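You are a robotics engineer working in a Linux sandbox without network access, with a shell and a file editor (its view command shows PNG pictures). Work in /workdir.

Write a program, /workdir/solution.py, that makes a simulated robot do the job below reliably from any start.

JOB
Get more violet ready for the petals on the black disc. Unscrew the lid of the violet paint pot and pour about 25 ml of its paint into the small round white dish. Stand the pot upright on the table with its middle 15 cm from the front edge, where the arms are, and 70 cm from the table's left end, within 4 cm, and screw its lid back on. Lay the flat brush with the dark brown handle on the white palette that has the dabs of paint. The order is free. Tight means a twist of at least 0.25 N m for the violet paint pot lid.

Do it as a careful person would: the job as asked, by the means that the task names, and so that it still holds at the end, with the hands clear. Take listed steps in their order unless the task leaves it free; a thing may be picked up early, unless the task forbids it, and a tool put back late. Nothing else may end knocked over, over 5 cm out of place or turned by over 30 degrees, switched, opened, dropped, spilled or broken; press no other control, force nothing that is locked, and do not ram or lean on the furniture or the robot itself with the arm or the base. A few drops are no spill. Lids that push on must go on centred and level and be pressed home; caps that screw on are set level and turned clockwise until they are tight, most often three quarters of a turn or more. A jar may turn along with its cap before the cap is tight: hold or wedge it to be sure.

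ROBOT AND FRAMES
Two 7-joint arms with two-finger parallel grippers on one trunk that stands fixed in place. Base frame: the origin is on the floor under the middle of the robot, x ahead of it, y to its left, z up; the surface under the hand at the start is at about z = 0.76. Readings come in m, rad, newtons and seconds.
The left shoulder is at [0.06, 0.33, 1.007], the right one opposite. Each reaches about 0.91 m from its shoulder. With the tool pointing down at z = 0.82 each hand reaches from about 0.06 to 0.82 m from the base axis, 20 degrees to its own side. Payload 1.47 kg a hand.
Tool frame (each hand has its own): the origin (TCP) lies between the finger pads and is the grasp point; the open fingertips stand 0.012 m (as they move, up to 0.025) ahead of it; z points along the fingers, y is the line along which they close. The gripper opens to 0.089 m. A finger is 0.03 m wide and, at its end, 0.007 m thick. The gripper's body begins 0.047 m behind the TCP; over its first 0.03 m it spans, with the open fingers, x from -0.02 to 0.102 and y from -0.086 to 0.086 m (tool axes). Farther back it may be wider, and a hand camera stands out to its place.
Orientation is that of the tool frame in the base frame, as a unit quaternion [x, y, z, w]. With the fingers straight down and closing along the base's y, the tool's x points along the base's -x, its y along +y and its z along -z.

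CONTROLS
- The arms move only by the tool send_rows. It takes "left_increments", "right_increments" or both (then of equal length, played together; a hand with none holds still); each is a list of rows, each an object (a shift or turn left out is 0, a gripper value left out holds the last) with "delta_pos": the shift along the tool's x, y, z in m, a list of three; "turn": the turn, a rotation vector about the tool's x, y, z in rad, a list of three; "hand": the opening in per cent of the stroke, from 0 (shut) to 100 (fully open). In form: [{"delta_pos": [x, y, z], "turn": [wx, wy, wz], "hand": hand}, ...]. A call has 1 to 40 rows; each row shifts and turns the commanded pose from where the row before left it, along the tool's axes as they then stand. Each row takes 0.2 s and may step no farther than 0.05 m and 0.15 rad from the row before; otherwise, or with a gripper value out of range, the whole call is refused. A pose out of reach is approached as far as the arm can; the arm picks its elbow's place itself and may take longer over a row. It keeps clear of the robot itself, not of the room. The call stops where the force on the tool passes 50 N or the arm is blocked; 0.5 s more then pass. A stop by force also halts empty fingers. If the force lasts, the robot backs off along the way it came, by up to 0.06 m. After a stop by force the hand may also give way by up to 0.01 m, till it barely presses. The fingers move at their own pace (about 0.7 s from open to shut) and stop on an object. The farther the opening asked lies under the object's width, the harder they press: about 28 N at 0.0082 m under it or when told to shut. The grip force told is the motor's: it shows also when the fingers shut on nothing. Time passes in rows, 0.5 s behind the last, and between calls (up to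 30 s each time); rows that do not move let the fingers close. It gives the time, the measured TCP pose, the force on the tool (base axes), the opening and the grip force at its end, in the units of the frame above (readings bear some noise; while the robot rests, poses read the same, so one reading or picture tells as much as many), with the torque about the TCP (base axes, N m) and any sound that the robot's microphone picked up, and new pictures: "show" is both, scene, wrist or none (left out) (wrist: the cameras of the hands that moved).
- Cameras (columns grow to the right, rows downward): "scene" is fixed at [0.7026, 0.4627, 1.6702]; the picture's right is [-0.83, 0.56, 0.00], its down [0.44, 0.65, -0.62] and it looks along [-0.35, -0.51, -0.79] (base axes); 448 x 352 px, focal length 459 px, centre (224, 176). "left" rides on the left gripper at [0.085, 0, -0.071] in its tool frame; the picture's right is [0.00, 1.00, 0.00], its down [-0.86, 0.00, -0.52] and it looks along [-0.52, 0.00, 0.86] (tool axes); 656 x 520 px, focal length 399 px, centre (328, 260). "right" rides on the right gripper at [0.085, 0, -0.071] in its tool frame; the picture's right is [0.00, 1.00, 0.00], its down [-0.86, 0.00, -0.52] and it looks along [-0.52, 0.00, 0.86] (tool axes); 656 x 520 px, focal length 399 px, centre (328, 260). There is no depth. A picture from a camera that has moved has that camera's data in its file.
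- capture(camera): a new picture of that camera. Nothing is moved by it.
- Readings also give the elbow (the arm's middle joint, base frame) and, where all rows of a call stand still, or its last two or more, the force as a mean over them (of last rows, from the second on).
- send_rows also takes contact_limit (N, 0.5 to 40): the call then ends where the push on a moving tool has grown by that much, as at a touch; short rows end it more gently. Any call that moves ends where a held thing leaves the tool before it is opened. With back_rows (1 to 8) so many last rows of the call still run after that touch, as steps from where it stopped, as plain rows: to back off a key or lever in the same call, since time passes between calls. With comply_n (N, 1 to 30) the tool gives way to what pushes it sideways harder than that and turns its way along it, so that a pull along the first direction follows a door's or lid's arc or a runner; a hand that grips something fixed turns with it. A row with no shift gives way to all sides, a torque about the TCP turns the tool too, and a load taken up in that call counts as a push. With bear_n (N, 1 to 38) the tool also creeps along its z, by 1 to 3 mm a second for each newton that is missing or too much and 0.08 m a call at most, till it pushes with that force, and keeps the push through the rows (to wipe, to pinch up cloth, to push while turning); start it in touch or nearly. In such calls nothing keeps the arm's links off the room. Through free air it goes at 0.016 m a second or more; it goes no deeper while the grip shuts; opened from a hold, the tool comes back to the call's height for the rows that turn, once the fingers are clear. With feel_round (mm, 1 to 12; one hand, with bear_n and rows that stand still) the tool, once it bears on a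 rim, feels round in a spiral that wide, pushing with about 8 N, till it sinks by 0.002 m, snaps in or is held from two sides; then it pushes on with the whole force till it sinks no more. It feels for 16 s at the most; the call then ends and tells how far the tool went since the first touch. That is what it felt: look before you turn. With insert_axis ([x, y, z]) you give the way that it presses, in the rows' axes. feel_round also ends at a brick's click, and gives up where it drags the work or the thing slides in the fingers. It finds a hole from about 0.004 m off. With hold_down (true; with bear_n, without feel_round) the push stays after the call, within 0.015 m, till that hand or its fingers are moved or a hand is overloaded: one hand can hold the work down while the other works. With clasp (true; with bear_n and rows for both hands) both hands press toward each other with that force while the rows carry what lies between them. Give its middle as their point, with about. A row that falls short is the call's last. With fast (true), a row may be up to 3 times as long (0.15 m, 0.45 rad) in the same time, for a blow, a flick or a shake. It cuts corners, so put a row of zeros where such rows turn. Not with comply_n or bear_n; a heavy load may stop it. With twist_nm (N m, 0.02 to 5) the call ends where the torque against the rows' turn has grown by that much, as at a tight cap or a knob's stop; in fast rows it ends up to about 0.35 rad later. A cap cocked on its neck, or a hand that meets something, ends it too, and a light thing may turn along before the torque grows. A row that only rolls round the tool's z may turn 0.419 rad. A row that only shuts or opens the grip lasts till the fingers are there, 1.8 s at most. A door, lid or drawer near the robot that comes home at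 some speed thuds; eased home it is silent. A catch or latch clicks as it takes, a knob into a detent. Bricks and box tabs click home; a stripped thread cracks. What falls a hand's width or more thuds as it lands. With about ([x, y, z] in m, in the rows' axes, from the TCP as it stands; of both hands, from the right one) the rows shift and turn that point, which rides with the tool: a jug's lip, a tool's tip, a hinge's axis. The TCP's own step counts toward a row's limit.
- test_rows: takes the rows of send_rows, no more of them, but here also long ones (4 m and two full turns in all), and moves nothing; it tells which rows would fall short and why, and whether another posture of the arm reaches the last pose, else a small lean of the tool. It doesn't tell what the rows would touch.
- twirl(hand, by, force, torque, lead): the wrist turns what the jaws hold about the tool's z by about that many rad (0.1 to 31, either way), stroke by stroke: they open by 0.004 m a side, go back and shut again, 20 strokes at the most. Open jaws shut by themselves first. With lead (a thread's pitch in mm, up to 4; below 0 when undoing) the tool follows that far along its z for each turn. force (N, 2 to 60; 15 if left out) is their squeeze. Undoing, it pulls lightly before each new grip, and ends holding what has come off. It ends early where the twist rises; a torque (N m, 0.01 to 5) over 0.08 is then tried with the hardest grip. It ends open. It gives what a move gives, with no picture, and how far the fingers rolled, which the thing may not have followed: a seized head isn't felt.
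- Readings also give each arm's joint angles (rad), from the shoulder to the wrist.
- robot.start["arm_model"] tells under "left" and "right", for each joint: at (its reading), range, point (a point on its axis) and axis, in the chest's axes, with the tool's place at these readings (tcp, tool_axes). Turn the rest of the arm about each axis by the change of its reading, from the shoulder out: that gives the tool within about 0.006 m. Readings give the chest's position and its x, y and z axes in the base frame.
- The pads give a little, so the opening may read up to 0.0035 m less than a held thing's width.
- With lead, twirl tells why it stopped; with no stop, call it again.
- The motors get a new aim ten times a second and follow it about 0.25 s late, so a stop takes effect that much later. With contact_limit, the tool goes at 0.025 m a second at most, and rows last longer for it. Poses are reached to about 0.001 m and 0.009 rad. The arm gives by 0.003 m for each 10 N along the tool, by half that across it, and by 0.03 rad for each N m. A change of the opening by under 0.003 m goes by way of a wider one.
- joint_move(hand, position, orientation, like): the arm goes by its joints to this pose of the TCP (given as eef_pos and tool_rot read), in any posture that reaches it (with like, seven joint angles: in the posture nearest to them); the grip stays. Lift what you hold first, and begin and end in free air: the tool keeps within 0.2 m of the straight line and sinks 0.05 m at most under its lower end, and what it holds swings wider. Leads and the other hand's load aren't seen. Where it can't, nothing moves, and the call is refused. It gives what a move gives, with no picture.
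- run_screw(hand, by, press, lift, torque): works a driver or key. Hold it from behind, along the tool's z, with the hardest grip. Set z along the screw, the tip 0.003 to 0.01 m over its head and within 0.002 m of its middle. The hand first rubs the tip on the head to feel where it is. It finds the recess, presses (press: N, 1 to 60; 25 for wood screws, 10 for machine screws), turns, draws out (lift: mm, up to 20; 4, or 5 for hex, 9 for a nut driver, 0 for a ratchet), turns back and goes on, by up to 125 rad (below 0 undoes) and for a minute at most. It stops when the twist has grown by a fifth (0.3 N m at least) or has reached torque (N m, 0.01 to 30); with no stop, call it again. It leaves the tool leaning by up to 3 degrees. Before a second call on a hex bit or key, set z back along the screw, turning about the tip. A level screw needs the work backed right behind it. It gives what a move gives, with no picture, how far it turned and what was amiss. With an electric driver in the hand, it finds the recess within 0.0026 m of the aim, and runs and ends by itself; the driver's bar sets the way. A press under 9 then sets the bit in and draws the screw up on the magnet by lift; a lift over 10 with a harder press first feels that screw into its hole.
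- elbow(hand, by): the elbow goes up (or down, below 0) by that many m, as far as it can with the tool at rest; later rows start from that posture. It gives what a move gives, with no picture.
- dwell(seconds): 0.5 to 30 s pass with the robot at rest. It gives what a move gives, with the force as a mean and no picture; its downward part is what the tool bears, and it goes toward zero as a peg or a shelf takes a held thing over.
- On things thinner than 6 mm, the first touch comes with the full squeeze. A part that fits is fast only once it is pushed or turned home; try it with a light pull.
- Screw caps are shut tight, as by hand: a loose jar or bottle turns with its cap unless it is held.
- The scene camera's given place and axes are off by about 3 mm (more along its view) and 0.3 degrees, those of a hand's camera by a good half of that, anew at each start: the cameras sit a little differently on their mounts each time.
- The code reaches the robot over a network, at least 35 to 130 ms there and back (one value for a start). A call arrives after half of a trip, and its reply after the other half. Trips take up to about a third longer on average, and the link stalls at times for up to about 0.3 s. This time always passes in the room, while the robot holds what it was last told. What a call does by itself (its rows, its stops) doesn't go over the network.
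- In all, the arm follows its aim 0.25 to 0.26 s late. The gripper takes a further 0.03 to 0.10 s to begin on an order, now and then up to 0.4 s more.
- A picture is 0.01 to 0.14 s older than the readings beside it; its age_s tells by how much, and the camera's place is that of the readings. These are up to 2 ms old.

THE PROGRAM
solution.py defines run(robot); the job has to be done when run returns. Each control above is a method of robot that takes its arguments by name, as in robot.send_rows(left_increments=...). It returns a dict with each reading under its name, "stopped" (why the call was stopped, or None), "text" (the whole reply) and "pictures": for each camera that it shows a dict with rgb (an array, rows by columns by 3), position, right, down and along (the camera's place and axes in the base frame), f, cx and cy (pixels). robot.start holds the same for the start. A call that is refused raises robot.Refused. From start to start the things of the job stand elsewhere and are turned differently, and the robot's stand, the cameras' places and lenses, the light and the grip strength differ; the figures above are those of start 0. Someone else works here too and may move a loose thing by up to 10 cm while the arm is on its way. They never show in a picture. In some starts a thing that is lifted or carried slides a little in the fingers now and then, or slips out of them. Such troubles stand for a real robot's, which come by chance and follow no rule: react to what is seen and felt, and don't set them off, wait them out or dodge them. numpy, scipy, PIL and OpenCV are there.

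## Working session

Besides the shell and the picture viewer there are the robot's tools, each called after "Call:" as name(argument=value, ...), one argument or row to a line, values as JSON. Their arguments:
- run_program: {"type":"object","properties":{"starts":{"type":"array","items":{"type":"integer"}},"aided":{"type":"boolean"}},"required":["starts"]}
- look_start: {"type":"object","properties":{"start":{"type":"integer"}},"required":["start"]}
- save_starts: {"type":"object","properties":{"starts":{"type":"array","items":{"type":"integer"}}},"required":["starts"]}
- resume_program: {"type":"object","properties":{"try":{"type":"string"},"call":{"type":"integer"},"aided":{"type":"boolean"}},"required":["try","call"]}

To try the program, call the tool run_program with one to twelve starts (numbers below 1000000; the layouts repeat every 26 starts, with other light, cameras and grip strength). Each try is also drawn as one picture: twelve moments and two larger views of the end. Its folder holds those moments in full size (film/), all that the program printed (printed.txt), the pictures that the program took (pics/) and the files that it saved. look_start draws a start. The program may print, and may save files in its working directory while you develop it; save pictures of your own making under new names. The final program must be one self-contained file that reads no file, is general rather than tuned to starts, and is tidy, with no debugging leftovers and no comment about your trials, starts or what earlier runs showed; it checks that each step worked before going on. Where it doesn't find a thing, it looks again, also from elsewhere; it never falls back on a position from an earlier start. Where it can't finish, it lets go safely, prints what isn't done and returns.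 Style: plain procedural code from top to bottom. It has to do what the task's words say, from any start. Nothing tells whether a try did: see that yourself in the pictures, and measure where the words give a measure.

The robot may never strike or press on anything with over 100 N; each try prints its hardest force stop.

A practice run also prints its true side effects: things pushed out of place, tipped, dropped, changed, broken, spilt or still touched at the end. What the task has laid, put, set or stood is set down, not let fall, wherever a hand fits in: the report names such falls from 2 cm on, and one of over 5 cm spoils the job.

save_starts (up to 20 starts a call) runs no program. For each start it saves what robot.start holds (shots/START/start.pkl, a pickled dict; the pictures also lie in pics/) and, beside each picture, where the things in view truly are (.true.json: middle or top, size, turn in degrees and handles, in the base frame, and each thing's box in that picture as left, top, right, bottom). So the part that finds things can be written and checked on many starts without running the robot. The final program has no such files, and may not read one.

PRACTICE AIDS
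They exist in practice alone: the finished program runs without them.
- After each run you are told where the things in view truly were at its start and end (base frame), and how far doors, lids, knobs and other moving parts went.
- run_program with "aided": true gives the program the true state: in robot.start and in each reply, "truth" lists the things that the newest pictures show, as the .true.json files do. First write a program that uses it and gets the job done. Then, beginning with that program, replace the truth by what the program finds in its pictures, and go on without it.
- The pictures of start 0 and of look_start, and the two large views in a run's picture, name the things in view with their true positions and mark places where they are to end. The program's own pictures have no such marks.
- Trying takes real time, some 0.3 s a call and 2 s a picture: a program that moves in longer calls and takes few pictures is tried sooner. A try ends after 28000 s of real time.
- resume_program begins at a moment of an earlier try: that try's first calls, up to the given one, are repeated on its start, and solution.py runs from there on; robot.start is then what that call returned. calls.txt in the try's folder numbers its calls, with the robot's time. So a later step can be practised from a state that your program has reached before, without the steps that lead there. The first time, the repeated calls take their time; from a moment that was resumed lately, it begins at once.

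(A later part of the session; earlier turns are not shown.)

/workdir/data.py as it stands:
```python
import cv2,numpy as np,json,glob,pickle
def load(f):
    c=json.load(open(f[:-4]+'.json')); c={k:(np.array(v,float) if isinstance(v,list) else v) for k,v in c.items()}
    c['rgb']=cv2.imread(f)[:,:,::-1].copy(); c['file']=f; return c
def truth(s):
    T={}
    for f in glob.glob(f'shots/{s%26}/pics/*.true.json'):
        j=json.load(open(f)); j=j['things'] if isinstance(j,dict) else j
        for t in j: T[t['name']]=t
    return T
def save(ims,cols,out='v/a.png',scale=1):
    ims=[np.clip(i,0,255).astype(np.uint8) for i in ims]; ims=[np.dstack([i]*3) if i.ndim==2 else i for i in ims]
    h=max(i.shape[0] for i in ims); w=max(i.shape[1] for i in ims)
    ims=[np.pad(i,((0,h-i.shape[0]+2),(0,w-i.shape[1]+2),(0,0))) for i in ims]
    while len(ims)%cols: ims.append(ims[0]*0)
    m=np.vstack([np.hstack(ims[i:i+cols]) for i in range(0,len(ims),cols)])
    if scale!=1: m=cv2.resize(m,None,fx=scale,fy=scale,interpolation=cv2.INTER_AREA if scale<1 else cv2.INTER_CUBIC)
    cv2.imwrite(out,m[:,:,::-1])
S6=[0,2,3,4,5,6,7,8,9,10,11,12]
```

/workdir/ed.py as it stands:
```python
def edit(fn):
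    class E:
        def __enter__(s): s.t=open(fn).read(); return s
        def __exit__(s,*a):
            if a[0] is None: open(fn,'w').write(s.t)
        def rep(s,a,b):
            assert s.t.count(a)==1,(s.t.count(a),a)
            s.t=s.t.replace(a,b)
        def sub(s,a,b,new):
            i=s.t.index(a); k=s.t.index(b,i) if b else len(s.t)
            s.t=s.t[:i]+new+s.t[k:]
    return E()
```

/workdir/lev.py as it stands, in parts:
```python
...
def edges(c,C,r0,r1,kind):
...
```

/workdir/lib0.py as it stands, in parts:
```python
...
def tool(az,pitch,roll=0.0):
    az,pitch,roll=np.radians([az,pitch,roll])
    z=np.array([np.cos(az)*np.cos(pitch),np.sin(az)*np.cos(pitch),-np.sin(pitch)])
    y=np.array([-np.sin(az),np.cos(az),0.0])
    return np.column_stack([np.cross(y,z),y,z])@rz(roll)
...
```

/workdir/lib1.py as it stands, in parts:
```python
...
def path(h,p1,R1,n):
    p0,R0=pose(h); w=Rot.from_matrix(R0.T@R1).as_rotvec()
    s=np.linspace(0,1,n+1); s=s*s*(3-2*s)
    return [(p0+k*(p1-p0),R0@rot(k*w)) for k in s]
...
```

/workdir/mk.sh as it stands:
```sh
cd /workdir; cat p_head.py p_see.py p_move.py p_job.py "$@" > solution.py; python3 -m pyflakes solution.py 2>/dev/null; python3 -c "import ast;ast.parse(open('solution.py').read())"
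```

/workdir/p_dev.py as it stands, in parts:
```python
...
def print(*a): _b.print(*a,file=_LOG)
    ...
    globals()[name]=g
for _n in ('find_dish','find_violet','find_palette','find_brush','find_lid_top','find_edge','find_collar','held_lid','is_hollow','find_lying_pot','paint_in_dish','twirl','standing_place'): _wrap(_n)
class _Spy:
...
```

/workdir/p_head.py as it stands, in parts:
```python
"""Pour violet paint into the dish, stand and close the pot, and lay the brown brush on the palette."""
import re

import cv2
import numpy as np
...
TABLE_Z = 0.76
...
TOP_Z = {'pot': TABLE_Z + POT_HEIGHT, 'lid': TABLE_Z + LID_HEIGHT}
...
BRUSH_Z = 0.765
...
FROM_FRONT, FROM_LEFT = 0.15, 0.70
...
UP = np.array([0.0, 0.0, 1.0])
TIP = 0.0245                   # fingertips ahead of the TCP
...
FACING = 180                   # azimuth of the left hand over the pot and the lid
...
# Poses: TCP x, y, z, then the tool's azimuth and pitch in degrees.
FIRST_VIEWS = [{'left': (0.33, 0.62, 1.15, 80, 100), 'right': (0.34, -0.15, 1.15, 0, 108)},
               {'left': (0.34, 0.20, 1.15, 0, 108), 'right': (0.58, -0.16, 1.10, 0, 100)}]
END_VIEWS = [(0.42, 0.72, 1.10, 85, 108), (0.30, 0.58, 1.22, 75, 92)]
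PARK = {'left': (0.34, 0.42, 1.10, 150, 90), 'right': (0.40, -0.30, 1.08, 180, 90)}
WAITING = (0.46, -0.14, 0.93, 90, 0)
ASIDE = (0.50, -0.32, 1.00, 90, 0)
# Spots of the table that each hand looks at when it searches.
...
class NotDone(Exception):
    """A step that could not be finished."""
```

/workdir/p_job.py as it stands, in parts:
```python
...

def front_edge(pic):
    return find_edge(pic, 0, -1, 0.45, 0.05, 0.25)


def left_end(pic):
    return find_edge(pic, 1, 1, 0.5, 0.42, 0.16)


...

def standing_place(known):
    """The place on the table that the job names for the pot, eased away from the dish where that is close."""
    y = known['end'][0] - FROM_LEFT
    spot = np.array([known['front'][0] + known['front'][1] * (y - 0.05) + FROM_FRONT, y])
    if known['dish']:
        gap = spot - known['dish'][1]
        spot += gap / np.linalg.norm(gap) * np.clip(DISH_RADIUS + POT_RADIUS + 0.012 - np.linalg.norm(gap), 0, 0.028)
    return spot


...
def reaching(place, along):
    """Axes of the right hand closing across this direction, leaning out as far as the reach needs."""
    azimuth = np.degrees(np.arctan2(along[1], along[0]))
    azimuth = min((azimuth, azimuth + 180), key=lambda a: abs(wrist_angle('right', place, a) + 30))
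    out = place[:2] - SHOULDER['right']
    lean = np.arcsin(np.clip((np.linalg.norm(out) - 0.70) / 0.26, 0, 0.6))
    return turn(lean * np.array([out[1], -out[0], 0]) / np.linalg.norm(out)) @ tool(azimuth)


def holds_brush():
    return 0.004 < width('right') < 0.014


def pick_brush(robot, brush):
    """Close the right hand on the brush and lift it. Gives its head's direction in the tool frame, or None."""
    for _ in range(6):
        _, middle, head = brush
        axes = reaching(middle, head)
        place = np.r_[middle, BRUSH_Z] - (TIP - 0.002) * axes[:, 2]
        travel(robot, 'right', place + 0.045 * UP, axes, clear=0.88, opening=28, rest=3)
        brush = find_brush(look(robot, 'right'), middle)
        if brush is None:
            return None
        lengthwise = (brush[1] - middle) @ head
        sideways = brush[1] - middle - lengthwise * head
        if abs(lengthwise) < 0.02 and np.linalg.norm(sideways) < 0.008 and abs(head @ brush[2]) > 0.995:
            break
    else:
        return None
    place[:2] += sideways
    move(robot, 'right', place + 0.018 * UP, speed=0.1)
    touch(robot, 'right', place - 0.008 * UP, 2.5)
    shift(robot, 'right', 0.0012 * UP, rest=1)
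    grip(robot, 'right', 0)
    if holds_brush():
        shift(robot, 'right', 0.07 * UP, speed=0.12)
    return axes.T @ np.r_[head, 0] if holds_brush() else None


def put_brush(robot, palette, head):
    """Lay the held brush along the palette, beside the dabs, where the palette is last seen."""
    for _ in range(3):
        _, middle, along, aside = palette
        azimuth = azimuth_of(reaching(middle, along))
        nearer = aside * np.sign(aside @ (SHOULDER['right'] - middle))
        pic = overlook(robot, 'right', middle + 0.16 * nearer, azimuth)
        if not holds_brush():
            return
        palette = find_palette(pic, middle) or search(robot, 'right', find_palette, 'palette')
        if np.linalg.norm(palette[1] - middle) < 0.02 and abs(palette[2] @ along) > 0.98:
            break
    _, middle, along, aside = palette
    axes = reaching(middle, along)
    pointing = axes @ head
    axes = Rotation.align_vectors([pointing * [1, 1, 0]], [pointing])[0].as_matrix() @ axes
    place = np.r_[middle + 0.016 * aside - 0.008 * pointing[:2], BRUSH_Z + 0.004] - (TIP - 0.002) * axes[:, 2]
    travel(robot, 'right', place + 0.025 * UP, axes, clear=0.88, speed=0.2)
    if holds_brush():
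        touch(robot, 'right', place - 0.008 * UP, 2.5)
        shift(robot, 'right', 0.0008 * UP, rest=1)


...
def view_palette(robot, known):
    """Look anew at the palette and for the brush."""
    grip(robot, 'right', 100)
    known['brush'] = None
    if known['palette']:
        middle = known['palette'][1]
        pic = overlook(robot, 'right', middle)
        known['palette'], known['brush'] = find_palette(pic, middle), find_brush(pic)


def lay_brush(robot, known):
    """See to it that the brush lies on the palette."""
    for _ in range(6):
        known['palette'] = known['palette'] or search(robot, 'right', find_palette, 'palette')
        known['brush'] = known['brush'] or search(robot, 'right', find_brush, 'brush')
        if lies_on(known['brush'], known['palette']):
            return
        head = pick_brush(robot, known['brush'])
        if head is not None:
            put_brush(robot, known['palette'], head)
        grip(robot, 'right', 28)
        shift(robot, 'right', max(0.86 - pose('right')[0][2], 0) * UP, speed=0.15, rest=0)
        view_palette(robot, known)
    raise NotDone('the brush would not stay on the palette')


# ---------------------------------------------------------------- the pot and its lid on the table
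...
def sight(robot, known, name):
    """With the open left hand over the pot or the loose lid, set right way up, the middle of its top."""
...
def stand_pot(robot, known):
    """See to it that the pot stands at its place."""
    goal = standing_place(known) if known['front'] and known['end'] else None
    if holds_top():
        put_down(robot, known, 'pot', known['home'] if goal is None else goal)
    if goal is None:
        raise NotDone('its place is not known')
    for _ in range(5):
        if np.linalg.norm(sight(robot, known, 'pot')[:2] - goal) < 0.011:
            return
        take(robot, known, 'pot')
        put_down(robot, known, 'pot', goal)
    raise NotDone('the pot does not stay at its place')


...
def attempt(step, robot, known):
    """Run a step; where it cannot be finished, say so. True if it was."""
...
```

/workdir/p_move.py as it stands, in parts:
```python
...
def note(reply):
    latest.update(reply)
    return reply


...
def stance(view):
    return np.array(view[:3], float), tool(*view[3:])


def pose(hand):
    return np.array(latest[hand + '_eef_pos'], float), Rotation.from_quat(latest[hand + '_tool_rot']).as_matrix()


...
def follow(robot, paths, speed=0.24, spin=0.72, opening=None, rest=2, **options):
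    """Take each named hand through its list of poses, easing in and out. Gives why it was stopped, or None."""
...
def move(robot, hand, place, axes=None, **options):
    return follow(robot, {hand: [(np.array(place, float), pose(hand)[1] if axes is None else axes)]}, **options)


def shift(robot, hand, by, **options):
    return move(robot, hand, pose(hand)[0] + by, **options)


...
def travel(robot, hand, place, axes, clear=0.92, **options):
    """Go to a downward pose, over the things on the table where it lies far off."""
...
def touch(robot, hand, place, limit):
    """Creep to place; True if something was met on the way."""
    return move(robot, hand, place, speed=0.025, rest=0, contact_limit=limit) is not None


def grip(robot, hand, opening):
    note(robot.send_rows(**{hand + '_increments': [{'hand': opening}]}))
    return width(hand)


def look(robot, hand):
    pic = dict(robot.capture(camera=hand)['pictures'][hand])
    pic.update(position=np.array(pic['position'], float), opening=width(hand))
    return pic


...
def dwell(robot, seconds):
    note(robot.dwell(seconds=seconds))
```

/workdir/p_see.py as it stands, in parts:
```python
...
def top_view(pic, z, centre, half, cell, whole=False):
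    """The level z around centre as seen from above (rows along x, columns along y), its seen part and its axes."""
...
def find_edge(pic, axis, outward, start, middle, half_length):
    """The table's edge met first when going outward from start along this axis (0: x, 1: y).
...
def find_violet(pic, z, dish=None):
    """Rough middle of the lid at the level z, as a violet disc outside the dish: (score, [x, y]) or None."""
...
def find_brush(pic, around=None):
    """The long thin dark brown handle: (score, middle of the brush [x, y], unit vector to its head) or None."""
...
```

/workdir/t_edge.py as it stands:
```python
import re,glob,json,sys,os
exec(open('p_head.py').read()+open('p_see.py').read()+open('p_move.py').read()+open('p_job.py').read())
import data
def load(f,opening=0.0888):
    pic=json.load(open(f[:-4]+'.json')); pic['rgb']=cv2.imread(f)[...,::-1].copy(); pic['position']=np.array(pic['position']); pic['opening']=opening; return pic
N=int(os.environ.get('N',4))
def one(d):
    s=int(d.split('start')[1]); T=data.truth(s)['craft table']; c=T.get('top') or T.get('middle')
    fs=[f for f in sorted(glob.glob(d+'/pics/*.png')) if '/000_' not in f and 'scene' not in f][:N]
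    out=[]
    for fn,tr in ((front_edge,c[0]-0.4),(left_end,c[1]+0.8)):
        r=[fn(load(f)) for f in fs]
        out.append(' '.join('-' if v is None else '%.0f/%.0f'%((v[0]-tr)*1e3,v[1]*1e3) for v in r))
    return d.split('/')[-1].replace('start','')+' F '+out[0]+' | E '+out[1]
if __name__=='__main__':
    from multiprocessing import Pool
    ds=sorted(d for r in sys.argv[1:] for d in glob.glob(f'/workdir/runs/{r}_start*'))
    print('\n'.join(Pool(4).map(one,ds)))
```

```bash
cd /workdir && cat > t_edge2.py <<'EOF'
from t_edge import *
out=[]
for d in sorted(d for r in ('006','009','010','013','014') for d in glob.glob(f'/workdir/runs/{r}_start*')):
    f=[f for f in sorted(glob.glob(d+'/pics/*.png')) if '/000_' not in f and 'scene' not in f][0]
    pic=load(f); e=left_end(pic)
    v,seen,xs,ys=top_view(pic,TABLE_Z,(0.42,e[0]),(0.15,0.012),0.002)
    g=np.log(v.mean(2)+0.05); dd=(g[:,2]-g[:,-3])[seen[:,2]&seen[:,-3]]
    out.append('%.2f'%np.percentile(dd,20))
print(' '.join(out))
EOF
python3 t_edge2.py; cat kin.py | head -50; python3 - <<'EOF'
import sys; sys.path.insert(0,'/workdir')
import data,numpy as np
for s in range(26):
    T=data.truth(s); b=T['brown flat brush']['middle']; p=T.get('paint palette',{}).get('middle'); d=T.get('mixing dish',{}).get('middle')
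    print(s,b[:2],round(float(np.hypot(b[0]-.06,b[1]+.33)),3),p and p[:2],d and d[:2],end=' | ')
EOF
```

```text
0.25 0.28 0.25 0.28 0.28 0.26 0.24 0.28 0.26 0.27 0.28 0.28 0.26 0.25 0.26 0.27 0.25 0.25 0.24 0.27 0.26 0.24 0.29 0.26 0.28 0.26 0.28 0.27 0.25 0.24 0.27 0.25 0.25 0.26 0.23 0.26
import numpy as np,pickle
from scipy.spatial.transform import Rotation as Rot
from lib0 import tool,rz
AM=pickle.load(open('/workdir/shots/0/start.pkl','rb'))['arm_model']
CH=np.array([0,0,1.007])
def rod(a,t):
    K=np.array([[0,-a[2],a[1]],[a[2],0,-a[0]],[-a[1],a[0],0]])
    return np.eye(3)+np.sin(t)*K+(1-np.cos(t))*K@K
M={h:dict(at=np.array(m['at']),rng=np.array(m['range']),pt=np.array(m['point'])+CH,ax=np.array(m['axis'])/np.linalg.norm(m['axis'],axis=1)[:,None],tcp=np.array(m['tcp'])+CH,R=np.array(m['tool_axes']).T) for h,m in AM.items()}
def fk(h,q):
    m=M[h];R=np.eye(3);t=np.zeros(3);P=[];A=[]
    for i in range(7):
        p=R@m['pt'][i]+t;a=R@m['ax'][i];P.append(p);A.append(a)
        Q=rod(a,q[i]-m['at'][i]);R=Q@R;t=Q@(t-p)+p
    return R@m['tcp']+t,R@m['R'],np.array(P),np.array(A)
def ik(h,p,R,q0,it=60,clip=True):
    q=np.array(q0,float);rng=M[h]['rng']
    for _ in range(it):
        t,T,P,A=fk(h,q)
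        e=np.r_[p-t,0.3*Rot.from_matrix(R@T.T).as_rotvec()]
        if np.linalg.norm(e)<2e-4: return q,True
        J=np.vstack([np.cross(A,t-P).T,0.3*A.T])
        dq=J.T@np.linalg.solve(J@J.T+1e-4*np.eye(6),e)
        dq*=min(1,0.4/np.abs(dq).max())
        q=q+dq
        if clip: q=np.clip(q,rng[:,0],rng[:,1])
    return q,False
def margin(h,q):
    rng=M[h]['rng'];return np.minimum(q-rng[:,0],rng[:,1]-q)
def sols(h,p,R,n=40,seed=0):
    g=np.random.default_rng(seed);rng=M[h]['rng'];out=[]
    for _ in range(n):
        q,ok=ik(h,np.array(p),R,g.uniform(rng[:,0],rng[:,1]))
        if ok: out.append(q)
    return out
if __name__=='__main__':
    np.set_printoptions(precision=2,suppress=True,linewidth=200)
    print(fk('right',[1.902, -2.028, -1.234, 2.63, -1.513, 1.115, -3.063])[0])
    print(fk('left',[2.726, -2.019, -0.534, 2.129, -1.47, 2.662, -3.058])[0])
    for h in M: print(h,fk(h,np.zeros(7)))
    for p,az in [((0.42,0.15,0.89),90),((0.42,0.15,0.89),60),((0.42,0.15,0.89),30),((0.55,0.1,0.89),90),((0.55,0.1,0.89),45)]:
        print(p,az)
        ss=sols('right',p,tool(az,0),60)
        for q in sorted(ss,key=lambda q:-fk('right',q)[2][3][2])[::3]:
            P=fk('right',q)[2]
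            print('  ',q,'elbow',P[3],'marg',margin('right',q).min().round(2))Traceback (most recent call last):
  File "<stdin>", line 4, in <module>
KeyError: 'middle'
```

```bash
cd /workdir && python3 - <<'EOF'
import data,numpy as np,kin
from lib0 import tool
pos=lambda t: t and (t.get('middle') or t.get('top') or [v for v in t.values() if isinstance(v,list) and len(v)==3][0])[:2]
seen={}
for s in range(26):
    T=data.truth(s); b=pos(T.get('brown flat brush'))
    if b: seen.setdefault((tuple(b),round(float(np.hypot(b[0]-.06,b[1]+.33)),3)),[]).append(s)
for k,v in seen.items(): print(k,v)
q=np.array([0.782,-0.253,-0.115,1.944,-0.03,1.449,-2.468])
for z in (0.787,0.83,0.88):
  out=[]
  for r in np.arange(0.66,0.76,0.005):
    p=np.r_[np.array([.06,-.33])+r*np.array([np.cos(.4),np.sin(.4)]),z]
    q2,ok=kin.ik('right',p,tool(-59,90),q,200)
    if ok: q=q2; out.append('%.3f:%.2f'%(r,q[3]))
  print(z,' '.join(out)); q=np.array([0.782,-0.253,-0.115,1.944,-0.03,1.449,-2.468])
EOF
grep 'touch<pick_brush\|grip<pick_brush' runs/014_start70/log.txt runs/013_start6[26]/log.txt | cut -c13-125 | head -24
```

```text
((0.69, 0.008), 0.715) [0, 7, 9, 25]
((0.69, -0.042), 0.693) [1, 4, 6, 11, 13, 17, 20, 21, 24]
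((0.74, -0.092), 0.72) [2, 10, 14, 23]
((0.69, -0.092), 0.673) [3, 8, 12, 15, 16, 19, 22]
((0.74, -0.042), 0.738) [5, 18]
0.787 0.660:1.30 0.665:1.26 0.670:1.22 0.675:1.18 0.680:1.14 0.685:1.10 0.690:1.05 0.695:1.00 0.700:0.95 0.705:0.89 0.710:0.82 0.715:0.74 0.720:0.63
0.83 0.660:1.27 0.665:1.24 0.670:1.20 0.675:1.16 0.680:1.11 0.685:1.07 0.690:1.02 0.695:0.97 0.700:0.91 0.705:0.84 0.710:0.77 0.715:0.67 0.720:0.52
0.88 0.660:1.21 0.665:1.17 0.670:1.13 0.675:1.09 0.680:1.04 0.685:0.99 0.690:0.94 0.695:0.87 0.700:0.81 0.705:0.72 0.710:0.61
rt70/log.txt:#10 [36|116] touch<pick_brush R[0.7362, -0.0424, 0.7885] az-59 q4 0.91 q7 -2.00 w0.0247 F2 !! stoppe
rt70/log.txt:#12 [38|122] grip<pick_brush R[0.7361, -0.0423, 0.7907] az-59 q4 0.91 q7 -2.00 w0.0076 F2
rt70/log.txt:#29 [70|188] touch<pick_brush R[0.7446, -0.0401, 0.7893] az-56 q4 0.91 q7 -2.08 w0.0248 F0 !! stoppe
rt70/log.txt:#31 [72|191] grip<pick_brush R[0.7452, -0.04, 0.7912] az-56 q4 0.90 q7 -2.08 w0.0 F0
rt70/log.txt:#47 [102|252] touch<pick_brush R[0.7782, -0.0241, 0.7903] az-70 q4 0.87 q7 -1.89 w0.0243 F1 !! stopp
rt70/log.txt:#49 [104|256] grip<pick_brush R[0.7781, -0.0241, 0.7914] az-70 q4 0.87 q7 -1.89 w0.0 F1
rt70/log.txt:#65 [134|325] touch<pick_brush R[0.7792, -0.0237, 0.7905] az-70 q4 0.85 q7 -1.90 w0.0245 F1 !! stopp
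rt70/log.txt:#67 [136|329] grip<pick_brush R[0.7791, -0.0235, 0.791] az-70 q4 0.85 q7 -1.91 w0.0001 F1
rt70/log.txt:#83 [167|400] touch<pick_brush R[0.7824, -0.0236, 0.7899] az-70 q4 0.84 q7 -1.92 w0.0249 F1 !! stopp
rt70/log.txt:#85 [169|404] grip<pick_brush R[0.7822, -0.0237, 0.7911] az-70 q4 0.84 q7 -1.92 w0.0001 F1
rt70/log.txt:#101 [198|460] touch<pick_brush R[0.7901, -0.0366, 0.7899] az-70 q4 0.85 q7 -1.94 w0.025 F1 !! stopp
rt70/log.txt:#103 [200|463] grip<pick_brush R[0.7898, -0.0357, 0.7909] az-70 q4 0.85 q7 -1.94 w0.0 F1
rt70/log.txt:#204 [485|1362] touch<pick_brush R[0.7982, -0.0333, 0.7904] az-71 q4 0.83 q7 -1.93 w0.0249 F1 !! sto
rt70/log.txt:#206 [486|1366] grip<pick_brush R[0.7983, -0.0342, 0.7913] az-71 q4 0.83 q7 -1.94 w0.0001 F0
rt70/log.txt:#222 [516|1428] touch<pick_brush R[0.7959, -0.017, 0.7904] az-70 q4 0.81 q7 -1.93 w0.0243 F1 !! stop
rt70/log.txt:#224 [518|1433] grip<pick_brush R[0.7966, -0.0179, 0.7914] az-70 q4 0.81 q7 -1.93 w0.0001 F1
rt70/log.txt:#242 [551|1504] touch<pick_brush R[0.7936, -0.0117, 0.7903] az-69 q4 0.83 q7 -1.95 w0.0248 F2 !! sto
rt70/log.txt:#244 [553|1507] grip<pick_brush R[0.794, -0.012, 0.7915] az-69 q4 0.83 q7 -1.95 w0.0 F1
rt70/log.txt:#260 [582|1559] touch<pick_brush R[0.7968, -0.0174, 0.7905] az-69 q4 0.81 q7 -1.95 w0.0252 F1 !! sto
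rt70/log.txt:#262 [584|1561] grip<pick_brush R[0.7967, -0.0171, 0.7914] az-69 q4 0.81 q7 -1.95 w0.0001 F1
rt70/log.txt:#280 [616|1619] touch<pick_brush R[0.7943, -0.0123, 0.7903] az-69 q4 0.84 q7 -1.96 w0.0245 F1 !! sto
rt70/log.txt:#282 [618|1622] grip<pick_brush R[0.7949, -0.0131, 0.7916] az-69 q4 0.84 q7 -1.96 w0.0 F1
rt70/log.txt:#298 [648|1683] touch<pick_brush R[0.7958, -0.0153, 0.7906] az-68 q4 0.83 q7 -1.96 w0.0247 F1 !! sto
rt70/log.txt:#300 [650|1686] grip<pick_brush R[0.7966, -0.0161, 0.7914] az-68 q4 0.83 q7 -1.97 w0.0002 F2
```

```bash
cd /workdir && python3 - <<'EOF'
from ed import edit
with edit('p_head.py') as e:
    e.rep("import re\n","import re\nfrom itertools import combinations\n")
    e.sub("FIRST_VIEWS = [","PARK = ",'''FIRST_VIEWS = [{'left': (0.33, 0.62, 1.15, 80, 100), 'right': (0.34, -0.15, 1.15, 0, 108)},
               {'left': (0.42, 0.70, 1.10, 70, 100)},
               {'left': (0.34, 0.20, 1.15, 0, 108), 'right': (0.58, -0.16, 1.10, 0, 100)}]
MORE_VIEWS = {'front edge': [(0.34, 0.10, 1.20, 10, 108), (0.30, 0.16, 1.08, -5, 108)],
              'left end': [(0.42, 0.74, 1.12, 85, 108), (0.30, 0.58, 1.22, 75, 92)]}
''')
with edit('p_job.py') as e:
    e.sub("def front_edge(pic):","def standing_place(known):",'''def table_edge(pic, name):
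    return find_edge(pic, 0, -1, 0.45, 0.05, 0.25) if name == 'front edge' else find_edge(pic, 1, 1, 0.5, 0.42, 0.16)


def agreed(sights):
    """The mean of the two sights of an edge that agree best, or None where no two do."""
    pairs = [(abs(a[0] - b[0]), a, b) for a, b in combinations(filter(None, sights), 2)]
    return tuple(np.mean(min(pairs)[1:], axis=0)) if pairs and min(pairs)[0] < 0.015 else None


def survey(robot):
    """The first sight of each thing (None where there was none), and all sights of the table's edges."""
    pics = []
    for views in FIRST_VIEWS:
        follow(robot, {hand: [stance(view)] for hand, view in views.items()}, opening=100, rest=1)
        pics += [look(robot, hand) for hand in views]
    known = {'sights': {name: [table_edge(pic, name) for pic in pics] for name in MORE_VIEWS}}
    finders = {'dish': find_dish, 'palette': find_palette, 'brush': find_brush,
               'pot': lambda pic: find_violet(pic, TOP_Z['pot'])}
    pics = [pic for pic in pics if pic['position'][1] < 0.4]
    for name, finder in finders.items():
        known[name] = max(filter(None, map(finder, pics)), key=lambda found: found[0], default=None)
    return known


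def find_edges(robot, known):
    """Settle where the table's edges run, from more views where no two agree yet."""
    for name, sights in known['sights'].items():
        for view in MORE_VIEWS[name]:
            if not agreed(sights):
                travel(robot, 'left', *stance(view), rest=1)
                sights.append(table_edge(look(robot, 'left'), name))
        if not agreed(sights):
            raise NotDone(f"the table's {name} is not to be made out")
        known[name] = agreed(sights)


''')
    e.rep("""    y = known['end'][0] - FROM_LEFT
    spot = np.array([known['front'][0] + known['front'][1] * (y - 0.05) + FROM_FRONT, y])
""","""    (front, slope), y = known['front edge'], known['left end'][0] - FROM_LEFT
    spot = np.array([front + slope * (y - 0.05) + FROM_FRONT, y])
""")
    e.rep("standing_place(known) if known['front'] and known['end'] else None","standing_place(known) if 'front edge' in known and 'left end' in known else None")
    e.rep("(np.linalg.norm(out) - 0.70) / 0.26","(np.linalg.norm(out) - 0.71) / 0.26")
    e.sub("def pick_brush(robot, brush):","def put_brush(",'''def draw_nearer(robot, place, axes):
    """With shut fingers, rake the brush in from where the hand leans too far across it to pinch it."""
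    outward = np.sign(axes[2, 1]) * axes[:, 1] * [1, 1, 0]
    place = place + 0.022 * outward
    move(robot, 'right', place + 0.025 * UP, reaching(place[:2], axes[:, 0]), speed=0.1, opening=0, rest=3)
    touch(robot, 'right', place - 0.008 * UP, 2.5)
    shift(robot, 'right', 0.001 * UP, rest=1)
    touch(robot, 'right', pose('right')[0] - 0.04 * outward, 4)
    shift(robot, 'right', 0.01 * outward + 0.04 * UP, speed=0.1, rest=0)


def pick_brush(robot, known):
    """Close the right hand on the brush and lift it. Gives its head's direction in the tool frame, or None."""
    for _ in range(8):
        _, middle, head = known['brush']
        axes = reaching(middle, head)
        place = np.r_[middle, BRUSH_Z] - (TIP - 0.002) * axes[:, 2]
        travel(robot, 'right', place + 0.045 * UP, axes, clear=0.88, opening=28, rest=3)
        known['brush'] = brush = find_brush(look(robot, 'right'), middle)
        if brush is None:
            return None
        lengthwise = (brush[1] - middle) @ head
        sideways = brush[1] - middle - lengthwise * head
        if abs(lengthwise) < 0.02 and np.linalg.norm(sideways) < 0.008 and abs(head @ brush[2]) > 0.995:
            place[:2] += sideways
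            if abs(axes[2, 1]) < 0.18:
                break
            draw_nearer(robot, place, axes)
    else:
        return None
    move(robot, 'right', place + 0.018 * UP, speed=0.1)
    for opening in (16, 0):
        touch(robot, 'right', pose('right')[0] * [1, 1, 0] + (place[2] - 0.008) * UP, 2)
        grip(robot, 'right', opening)
    if holds_brush():
        shift(robot, 'right', 0.07 * UP, speed=0.12)
    return axes.T @ np.r_[head, 0] if holds_brush() else None


''')
    e.rep("""    grip(robot, 'right', 100)
    known['brush'] = None
""","""    known['brush'] = None
""")
    e.rep("pick_brush(robot, known['brush'])","pick_brush(robot, known)")
    e.rep("""speed=0.15, rest=0)
        view_palette(robot, known)
""","""speed=0.15, rest=0)
        grip(robot, 'right', 100)
        if head is not None:
            view_palette(robot, known)
""")
with edit('p_dev.py') as e:
    e.rep("'find_edge','find_collar'","'agreed','find_collar'")
EOF
cat > p_exp.py <<'EOF'


def run(robot):
    note(robot.start)
    known = {'palette': (1.0, np.array([0.639, -0.1965]), np.array([1.0, 0]), np.array([0, -1.0])),
             'brush': (1.0, np.array(BR[:2]), np.array(BR[2:]))}
    attempt(lay_brush, robot, known)
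BR = (0.739, -0.042, -0.5082, 0.8612)
EOF
sh mk.sh p_exp.py p_dev.py
for d in runs/014_start*; do grep -A1 'seat_lid' $d/log.txt | grep '^#' | grep -v pic | sed 's/^#[0-9]* \[[^]]*\] //; s/ q4.*//' | tr '\n' ' ' | cut -c1-200; grep 'present<shut_pot R' $d/log.txt | grep -o 'R\[[^]]*\]'; done
```

```text
seat_lid<shut_pot L[0.4208, 0.1983, 0.989] az-180 seat_lid<shut_pot L[0.4203, 0.1981, 0.9715] az-180 twirl<tighten L[0.4196, 0.1969, 0.9671] az142 
R[0.4201, 0.2, 0.9151]
seat_lid<shut_pot L[0.4208, 0.1996, 0.9896] az-180 seat_lid<shut_pot L[0.4177, 0.1981, 0.9728] az178 twirl<tighten L[0.4184, 0.1979, 0.9696] az139 
R[0.4187, 0.201, 0.9128]
seat_lid<shut_pot L[0.424, 0.1507, 0.9873] az-180 seat_lid<shut_pot L[0.4231, 0.1521, 0.9703] az180 twirl<tighten L[0.423, 0.1517, 0.9665] az141 
R[0.4223, 0.1494, 0.9101]
seat_lid<shut_pot L[0.421, 0.2001, 0.9878] az-180 seat_lid<shut_pot L[0.4211, 0.1982, 0.9722] az179 twirl<tighten L[0.4212, 0.1987, 0.9721] az143 
R[0.4207, 0.199, 0.9137]
seat_lid<shut_pot L[0.4721, 0.2006, 0.9863] az180 seat_lid<shut_pot L[0.4723, 0.1994, 0.9718] az180 twirl<tighten L[0.4713, 0.1994, 0.9683] az143 
R[0.4708, 0.2008, 0.9138]
seat_lid<shut_pot L[0.422, 0.1645, 0.9856] az-180 seat_lid<shut_pot L[0.4263, 0.1622, 0.968] az180 twirl<tighten L[0.4239, 0.1633, 0.9676] az143 
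R[0.4211, 0.1655, 0.9118]
seat_lid<shut_pot L[0.4217, 0.2, 0.9878] az-180 seat_lid<shut_pot L[0.4208, 0.1985, 0.9728] az179 twirl<tighten L[0.4201, 0.1981, 0.9694] az140 
R[0.4196, 0.1996, 0.9123]
seat_lid<shut_pot L[0.4209, 0.202, 0.992] az-180 seat_lid<shut_pot L[0.4188, 0.2029, 0.9755] az180 twirl<tighten L[0.4193, 0.2019, 0.9736] az136 
R[0.4194, 0.2038, 0.914]
```

Call:
resume_program(
  try="014_start70",
  call=6,
)

```text
start 70: the program ran to its end; ended at 43 s after 20 calls; force stops 0; side effects: none; picture: runs/015_start70/film.png
truly, at the start (base frame, m): violet paint pot middle [0.47, 0.2, 0.795], turned -90.0 degrees; mixing dish middle [0.307, -0.056, 0.774], turned 90.0 degrees; craft table top [0.638, 0.0, 0.76], turned -90.0 degrees; brown flat brush middle [0.74, -0.042, 0.765], turned 121.0 degrees; paint palette middle [0.644, -0.197, 0.765], turned -89.0 degrees; violet paint pot lid middle [0.47, 0.2, 0.827], turned -90.0 degrees; turntable plate middle [0.65, 0.33, 0.801], turned to -0.0 degrees (shut 0.0, open 360.0); painting turntable middle [0.65, 0.33, 0.776], turned -90.0 degrees; half-painted disc middle [0.696, -0.019, 0.761], turned 12.0 degrees; brown flat brush bristles middle [0.695, 0.032, 0.766], turned to 0.2 degrees (shut 0.0, open 65.0); bouquet disc middle [0.74, 0.135, 0.761], turned -90.0 degrees; paint rag middle [0.587, -0.416, 0.761], its own corners [[0.506, -0.349, 0.761], [0.525, -0.496, 0.763], [0.667, -0.481, 0.767], [0.654, -0.336, 0.762]], 100% lying open; yellow wide brush middle [0.61, 0.459, 0.765], turned 3.0 degrees; rinse jar middle [0.72, -0.365, 0.805], turned -90.0 degrees
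truly, at the end (base frame, m): violet paint pot middle [0.47, 0.2, 0.795], turned -90.0 degrees; mixing dish middle [0.307, -0.056, 0.774], turned 90.0 degrees; craft table top [0.638, 0.0, 0.76], turned -90.0 degrees; brown flat brush middle [0.639, -0.22, 0.766], turned 0.0 degrees; paint palette middle [0.645, -0.197, 0.765], turned -89.0 degrees; violet paint pot lid middle [0.47, 0.2, 0.827], turned -90.0 degrees; rinse jar middle [0.72, -0.365, 0.805], turned -90.0 degrees; brown flat brush bristles middle [0.726, -0.219, 0.767], turned to 0.2 degrees (shut 0.0, open 65.0); paint rag middle [0.587, -0.416, 0.761], its own corners [[0.506, -0.349, 0.761], [0.525, -0.496, 0.763], [0.667, -0.481, 0.767], [0.654, -0.336, 0.762]], 100% lying open; half-painted disc middle [0.698, -0.018, 0.761], turned 12.0 degrees; blue round brush middle [0.855, -0.118, 0.764], turned -87.0 degrees; blue paint pot lid middle [0.941, -0.14, 0.827], turned -100.0 degrees; brush pot middle [0.88, -0.42, 0.807], turned -90.0 degrees; black paint pot lid middle [0.965, -0.215, 0.827], turned -93.0 degrees
truly, parts that move: turntable plate turns from 0 (shut) to 360 (open) degrees: -0 at the start, -0 to -0 on the way, -0 at the end; brown flat brush bristles turns from 0 (shut) to 65 (open) degrees: 0.2 at the start, 0.2 to 0.2 on the way, 0.2 at the end; blue round brush bristles turns from 0 (shut) to 65 (open) degrees: 0.3 at the start, 0.3 to 0.3 on the way, 0.3 at the end
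```

```bash
cd /workdir && grep 'pick_brush\|put_brush' runs/015_start70/log.txt | cut -c1-118; sed -i 's/^BR = .*/BR = (0.7843, -0.0216, -0.3352, 0.9422)/' p_exp.py; sh mk.sh p_exp.py p_dev.py
```

```text
#1 [12|19] travel<pick_brush R[0.7383, -0.0447, 0.8304] az-59 q4 0.75 q7 -1.94 w0.025 F0
#3 [14|23] pick_brush<lay_brush R[0.7379, -0.0426, 0.8063] az-59 q4 0.76 q7 -1.96 w0.025 F1
#4 [16|27] touch<pick_brush R[0.7376, -0.0414, 0.7879] az-60 q4 0.78 q7 -1.96 w0.025 F1 !! stopped in row 8 (right han
#5 [17|29] grip<pick_brush R[0.7375, -0.0414, 0.7877] az-60 q4 0.78 q7 -1.96 w0.0135 F0
#6 [18|31] touch<pick_brush R[0.7371, -0.0424, 0.7875] az-60 q4 0.78 q7 -1.96 w0.0135 F1 !! stopped in row 3 (right ha
#7 [19|33] grip<pick_brush R[0.7371, -0.0424, 0.7875] az-60 q4 0.78 q7 -1.96 w0.0088 F2
#8 [21|38] shift<pick_brush R[0.7367, -0.0419, 0.8562] az-60 q4 0.70 q7 -1.92 w0.0088 F1
#12 [32|59] travel<put_brush R[0.6416, -0.2227, 0.8162] az-180 q4 1.68 q7 -0.02 w0.0088 F1
#13 [35|62] touch<put_brush R[0.6406, -0.221, 0.7885] az-180 q4 1.69 q7 -0.03 w0.0088 F1 !! stopped in row 10 (right h
#14 [36|64] shift<put_brush R[0.6401, -0.2206, 0.7895] az-180 q4 1.70 q7 -0.02 w0.0088 F1
```

Call:
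resume_program(
  try="014_start70",
  call=115,
)

```text
start 70: the program ran to its end; ended at 317 s after 51 calls; force stops 0; side effects: none; picture: runs/016_start70/film.png
truly, at the start (base frame, m): violet paint pot middle [0.47, 0.2, 0.795], turned -90.0 degrees; mixing dish middle [0.307, -0.056, 0.774], turned 90.0 degrees; craft table top [0.638, 0.0, 0.76], turned -90.0 degrees; brown flat brush middle [0.74, -0.042, 0.765], turned 121.0 degrees; paint palette middle [0.644, -0.197, 0.765], turned -89.0 degrees; violet paint pot lid middle [0.47, 0.2, 0.827], turned -90.0 degrees; turntable plate middle [0.65, 0.33, 0.801], turned to -0.0 degrees (shut 0.0, open 360.0); painting turntable middle [0.65, 0.33, 0.776], turned -90.0 degrees; half-painted disc middle [0.696, -0.019, 0.761], turned 12.0 degrees; brown flat brush bristles middle [0.695, 0.032, 0.766], turned to 0.2 degrees (shut 0.0, open 65.0); bouquet disc middle [0.74, 0.135, 0.761], turned -90.0 degrees; paint rag middle [0.587, -0.416, 0.761], its own corners [[0.506, -0.349, 0.761], [0.525, -0.496, 0.763], [0.667, -0.481, 0.767], [0.654, -0.336, 0.762]], 100% lying open; yellow wide brush middle [0.61, 0.459, 0.765], turned 3.0 degrees; rinse jar middle [0.72, -0.365, 0.805], turned -90.0 degrees
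truly, at the end (base frame, m): violet paint pot middle [0.47, 0.2, 0.795], turned -90.0 degrees; mixing dish middle [0.307, -0.056, 0.774], turned 90.0 degrees; craft table top [0.638, 0.0, 0.76], turned -90.0 degrees; brown flat brush middle [0.638, -0.219, 0.766], turned 1.0 degrees; paint palette middle [0.644, -0.197, 0.765], turned -89.0 degrees; violet paint pot lid middle [0.47, 0.2, 0.827], turned -90.0 degrees; turntable plate middle [0.65, 0.33, 0.801], turned to -0.0 degrees (shut 0.0, open 360.0); painting turntable middle [0.65, 0.33, 0.776], turned -90.0 degrees; bouquet disc middle [0.74, 0.135, 0.761], turned -90.0 degrees; yellow wide brush middle [0.61, 0.459, 0.765], turned 3.0 degrees; half-painted disc middle [0.68, -0.012, 0.761], turned 12.0 degrees; rinse jar middle [0.72, -0.365, 0.805], turned -90.0 degrees; brown flat brush bristles middle [0.724, -0.218, 0.767], turned to -0.2 degrees (shut 0.0, open 65.0); paint rag middle [0.587, -0.416, 0.761], its own corners [[0.506, -0.349, 0.761], [0.525, -0.496, 0.763], [0.667, -0.481, 0.767], [0.654, -0.336, 0.762]], 100% lying open; stirring stick middle [0.82, 0.335, 0.761], turned -82.0 degrees; old silver disc middle [0.59, 0.58, 0.761], turned -78.0 degrees
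truly, parts that move: turntable plate turns from 0 (shut) to 360 (open) degrees: -0 at the start, -0 to -0 on the way, -0 at the end; brown flat brush bristles turns from 0 (shut) to 65 (open) degrees: 0.2 at the start, -0.9 to 0.2 on the way, -0.2 at the end; blue round brush bristles turns from 0 (shut) to 65 (open) degrees: 0.3 at the start, 0.3 to 0.3 on the way, 0.3 at the end
```

```bash
cd /workdir; grep 'draw_nearer\|grip<pick\|touch<pick' runs/016_start70/log.txt | cut -c1-112; cat old/p_exp.py; sed -n 1,40p runs/014_start46/log.txt | grep -n 'hand_over' ; grep -n 'hand_over' runs/014_start46/log.txt | head -3 | cut -c1-100
```

```text
#16 [262|263] draw_nearer<pick_brush R[0.8187, -0.027, 0.8111] az-71 q4 0.46 q7 -1.78 w0.0 F1
#17 [264|266] touch<draw_nearer R[0.8183, -0.0283, 0.7844] az-71 q4 0.45 q7 -1.78 w0.0 F1 !! stopped in row 9 (r
#18 [265|267] shift<draw_nearer R[0.8182, -0.0278, 0.7853] az-71 q4 0.45 q7 -1.78 w0.0 F1
#19 [268|271] touch<draw_nearer R[0.7818, -0.0394, 0.7844] az-71 q4 1.02 q7 -2.03 w0.0 F1
#20 [270|272] shift<draw_nearer R[0.7914, -0.0364, 0.8247] az-71 q4 0.94 q7 -1.98 w0.0 F1
#26 [277|283] draw_nearer<pick_brush R[0.7859, -0.0397, 0.8123] az-89 q4 0.65 q7 -1.54 w0.0 F1
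#27 [280|285] touch<draw_nearer R[0.7873, -0.0395, 0.786] az-89 q4 0.62 q7 -1.53 w0.0 F1 !! stopped in row 10 (r
#28 [280|286] shift<draw_nearer R[0.7869, -0.0386, 0.787] az-89 q4 0.63 q7 -1.53 w0.0 F1
#29 [283|290] touch<draw_nearer R[0.7481, -0.039, 0.7872] az-89 q4 1.06 q7 -1.69 w0.0 F3
#30 [285|292] shift<draw_nearer R[0.7583, -0.0394, 0.8274] az-89 q4 0.97 q7 -1.65 w0.0 F0
#36 [292|301] touch<pick_brush R[0.7388, -0.0287, 0.7893] az-96 q4 0.79 q7 -1.42 w0.0246 F1 !! stopped in row 7 
#37 [293|302] grip<pick_brush R[0.7387, -0.0287, 0.7891] az-96 q4 0.80 q7 -1.42 w0.0137 F1
#38 [294|303] touch<pick_brush R[0.739, -0.0287, 0.7885] az-96 q4 0.79 q7 -1.42 w0.0137 F1 !! stopped in row 2 (
#39 [295|305] grip<pick_brush R[0.739, -0.0287, 0.7887] az-96 q4 0.79 q7 -1.42 w0.0079 F1


def run(robot):
    note(robot.start)
    g = np.array([0, 0, 0.008]); spot = np.array([0.42, 0.2])
    axes = tool(90, 158)
    place = np.r_[spot, TABLE_Z + 0.0367] - axes @ g
    travel(robot, 'left', np.r_[spot + [0, 0.08], 0.93], tool(90), opening=100)
    move(robot, 'left', place + [0, 0.05, 0.05], axes)
    move(robot, 'left', place, speed=0.1)
    grip(robot, 'left', 0)
    shift(robot, 'left', 0.05 * UP)
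    move(robot, 'left', np.r_[spot, 0.85], tool(90, 68))
    for az, at in ((130, (0.42, 0.19)), (40, (0.45, 0.12)), (215, (0.36, 0.25)), (280, (0.54, 0.05))):
        axes = tool(az, 68)
        place = np.r_[at, TABLE_Z + 0.025] - axes @ g
        travel(robot, 'left', place + 0.02 * UP, axes, clear=0.85)
        touch(robot, 'left', place - 0.005 * UP, 2)
        grip(robot, 'left', 60)
        dwell(robot, 1)
        grip(robot, 'left', 100)
        shift(robot, 'left', 0.08 * UP)
        overlook(robot, 'left', np.array(at) + [0.03, -0.04])
        travel(robot, 'left', np.r_[np.array(at) + [0.02, 0.03], 0.92], tool(180))
        look(robot, 'left')
        travel(robot, 'left', np.r_[np.array(at) + [-0.04, 0.0], 0.95], tool(180, 106))
        r = robot.capture(camera='left')
        c = [t for t in r['truth'] if t['name'] == 'violet paint pot'][0]['centre']
        l = [t for t in r['truth'] if t['name'] == 'violet paint pot lid'][0]['centre']
        print('TRUE', c, l)
        d = np.array(c[:2]) - l[:2]
        axes = tool(np.degrees(np.arctan2(d[1], d[0])), 68)
        travel(robot, 'left', np.array(c) - axes @ g + 0.06 * UP, axes)
        move(robot, 'left', np.array(c) - axes @ g, speed=0.1)
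        grip(robot, 'left', 0)
        shift(robot, 'left', 0.04 * UP)
    quarter_turn(robot, g, spot, 0.0367)
    leave(robot)
45:#26 [69|188] travel<hand_over R[0.4199, -0.1794, 1.05] az90 q4 2.11 q7 2.01 w0.0884 F0
46:#27 [73|194] hand_over<attempt R[0.4607, -0.1405, 0.93] az90 q4 2.33 q7 0.45 w0.0884 F1
51:#30 [82|210] take<hand_over L[0.4182, 0.2023, 0.8736] az-180 q4 2.50 q7 0.31 w0.0888 F1
```

```bash
cd /workdir && cat > p_exp.py <<'EOF'


def run(robot):
    note(robot.start)
    g = np.array([0, 0, 0.008]); home = np.array([0.42, 0.2])
    known = {'dish': (1.0, np.array([0.236, 0.079])), 'home': home, 'pot': (1.0, home)}
    for az, at in ((130, (0.44, 0.16)), (10, (0.47, 0.17)), (225, (0.37, 0.27)), (290, (0.46, 0.10))):
        spot = sight(robot, known, 'pot')[:2]
        print('STANDS', spot)
        axes = tool(90, 158)
        place = np.r_[spot, TABLE_Z + 0.0367] - axes @ g
        travel(robot, 'left', np.r_[spot + [0, 0.08], 0.93], tool(90), opening=100)
        move(robot, 'left', place + [0, 0.05, 0.05], axes)
        move(robot, 'left', place, speed=0.1)
        grip(robot, 'left', 0)
        shift(robot, 'left', 0.05 * UP)
        move(robot, 'left', np.r_[spot, 0.85], tool(90, 68))
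        axes = tool(az, 68)
        place = np.r_[at, TABLE_Z + 0.025] - axes @ g
        travel(robot, 'left', place + 0.02 * UP, axes, clear=0.85)
        touch(robot, 'left', place - 0.005 * UP, 2)
        grip(robot, 'left', 60)
        dwell(robot, 1)
        grip(robot, 'left', 100)
        shift(robot, 'left', 0.08 * UP)
        travel(robot, 'left', np.r_[home, 0.965], tool(FACING))
        known['pot'] = 1.0, home
        print('LAID', az, at)
        if not attempt(lambda robot, known: print('SEEN', sight(robot, known, 'pot')), robot, known):
            return
EOF
sh mk.sh p_exp.py p_dev.py
```

```text
(no output)
```

Call:
resume_program(
  try="014_start46",
  call=27,
)

```text
start 46: the program ran to its end; ended at 397 s after 140 calls; force stops 0; side effects: none; picture: runs/017_start46/film.png
truly, at the start (base frame, m): violet paint pot middle [0.42, 0.2, 0.795], turned -90.0 degrees; mixing dish middle [0.236, 0.079, 0.774], turned -25.0 degrees; craft table top [0.588, 0.0, 0.76], turned -90.0 degrees; brown flat brush middle [0.69, -0.042, 0.765], turned 121.0 degrees; paint palette middle [0.594, -0.197, 0.765], turned -89.0 degrees; violet paint pot lid middle [0.42, 0.2, 0.827], turned -90.0 degrees; turntable plate middle [0.6, 0.33, 0.801], turned to -0.0 degrees (shut 0.0, open 360.0); painting turntable middle [0.6, 0.33, 0.776], turned -90.0 degrees; half-painted disc middle [0.646, -0.019, 0.761], turned 12.0 degrees; yellow wide brush middle [0.56, 0.459, 0.765], turned 3.0 degrees; brown flat brush bristles middle [0.645, 0.032, 0.766], turned to 0.2 degrees (shut 0.0, open 65.0); bouquet disc middle [0.69, 0.135, 0.761], turned -90.0 degrees
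truly, at the end (base frame, m): violet paint pot middle [0.42, 0.2, 0.795], turned -104.0 degrees; mixing dish middle [0.236, 0.079, 0.774], turned -25.0 degrees; craft table top [0.588, 0.0, 0.76], turned -90.0 degrees; brown flat brush middle [0.591, -0.211, 0.766], turned 0.0 degrees; paint palette middle [0.594, -0.197, 0.765], turned -89.0 degrees; violet paint pot lid middle [0.42, 0.2, 0.827], turned -104.0 degrees; turntable plate middle [0.6, 0.33, 0.801], turned to -0.0 degrees (shut 0.0, open 360.0); half-painted disc middle [0.646, -0.019, 0.761], turned 12.0 degrees; bouquet disc middle [0.69, 0.135, 0.761], turned -90.0 degrees; paint rag middle [0.537, -0.416, 0.761], its own corners [[0.456, -0.349, 0.761], [0.475, -0.496, 0.763], [0.617, -0.482, 0.767], [0.604, -0.336, 0.762]], 100% lying open; rinse jar middle [0.67, -0.365, 0.805], turned -90.0 degrees; blue round brush middle [0.805, -0.119, 0.764], turned -87.0 degrees; red liner brush middle [0.8, 0.068, 0.763], turned 86.0 degrees
truly, parts that move: turntable plate turns from 0 (shut) to 360 (open) degrees: -0 at the start, -0 to -0 on the way, -0 at the end; brown flat brush bristles turns from 0 (shut) to 65 (open) degrees: 0.2 at the start, 0.2 to 0.2 on the way, 0.2 at the end
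```

```bash
cd /workdir && grep -v '^#' runs/017_start46/log.txt | cut -c1-90 | tr -s ' ' | sed 's/find_//; s/ -> /:/' | tr '\n' ';' | sed 's/LAID/\nLAID/g' | cut -c1-700; echo; grep '!!' runs/017_start46/log.txt | grep -v 'changed by as much' | cut -c1-200; grep 'quarter_turn' runs/017_start46/log.txt | grep touch | cut -c1-110
```

```text
 violet:(0.9558 [0.4222 0.2007]); lid_top:[0.4191 0.2016 0.8335];STANDS [0.41914633 0.20160019];
LAID 130 (0.44, 0.16); violet:None; lying_pot:(0.8211 [0.4471 0.164 ] [ 0.6691 -0.7431]); violet:None; lying_pot:(0.8454 [0.4447 0.166 ] [ 0.6691 -0.7431]); lid_top:None; lying_pot:(0.8061 [0.4475 0.1651] [ 0.6157 -0.788 ]); violet:(0.9578 [0.4242 0.2025]); lid_top:[0.4204 0.2024 0.8335];SEEN [0.42038498 0.20243527 0.8335 ]; violet:(0.9511 [0.4242 0.2018]); lid_top:[0.4202 0.2024 0.8335];STANDS [0.42024956 0.20237359];
LAID 10 (0.47, 0.17); violet:None; lying_pot:(0.8257 [0.4656 0.1715] [-0.9903 -0.1392]); violet:None; lying_pot:(0.7324 [0.464 0.1731] [-0.9781 -0.2079]); lid_top:None; lying_pot:(0.8910 [0.468 0.1731] [-0.9781 -0.2079]); violet:(0.9583 [0.4223 0.2 ]); lid_top:[0.4188 0.2005 0.8335];SEEN [0.418768 0.20049277 0.8335 ]; violet:(0.9540 [0.4223 0.1995]); lid_top:[0.4186 0.2005 0.8335];STANDS [0.4186286 0.20046537];
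LAID 225 (0.37, 0.27); violet:None; lying_pot:(0.8644 [0.3751 0.2682] [0.7193 0.6947]); violet:None; lying_pot:(0.9268 [0.3737 0.2677] [0.7193 0.6947]); lid_top:None; lying_pot:(0.8496 [0.3744 0.269 ] [0.7193 0.6947]); violet:(0.9601 [0.423 0.2013]); lid_top:[0.4195 0.2011 0.8335];SEEN [0.4195485 0.2010679 0.8335 ]; violet:(0.9512 [0.4231 0.2009]); lid_top:[0.4193 0.201 0.8335];STANDS [0.41931679 0.2010067 ];
LAID 290 (0.46, 0.1); violet:None; lying_pot:(0.8499 [0.4559 0.0966] [-0.3746 0.9272]); violet:None; lying_pot:(0.8445 [0.4543 0.1018] [-0.309 0.9511]); lid_top:None; lying_pot:(0.8501 [0.4548 0.1016] [-0.3746 0.9272]); violet:(0.9537 [0.422 0.1999]); lid_top:[0.419 0.2009 0.8335];SEEN [0.41903059 0.200909 0.8335 ];

#30 [141|273] touch<quarter_turn L[0.4204, 0.2071, 0.7994] az90 q4 2.41 q7 -2.86 w0.0488 F1 !! stopped in row 
#65 [222|482] touch<quarter_turn L[0.4189, 0.2077, 0.8014] az90 q4 2.42 q7 -2.86 w0.0485 F1 !! stopped in row 
#100 [300|693] touch<quarter_turn L[0.4205, 0.2072, 0.8008] az90 q4 2.41 q7 -2.84 w0.0495 F1 !! stopped in row
#135 [387|911] touch<quarter_turn L[0.4198, 0.2066, 0.8031] az90 q4 2.41 q7 -2.83 w0.0481 F1 !! stopped in row
```

```bash
cd /workdir; cp p_*.py old/; sh mk.sh p_dev.py; python3 -c "
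import re
s=open('solution.py').read()
print([n for n in re.findall(r'^([A-Z_]+) =',s,re.M) if len(re.findall(r'\b'+n+r'\b',s))<2], [n for n in re.findall(r'^def (\w+)',s,re.M) if len(re.findall(r'\b'+n+r'\b',s))<2])"
```

```text
[] []
```

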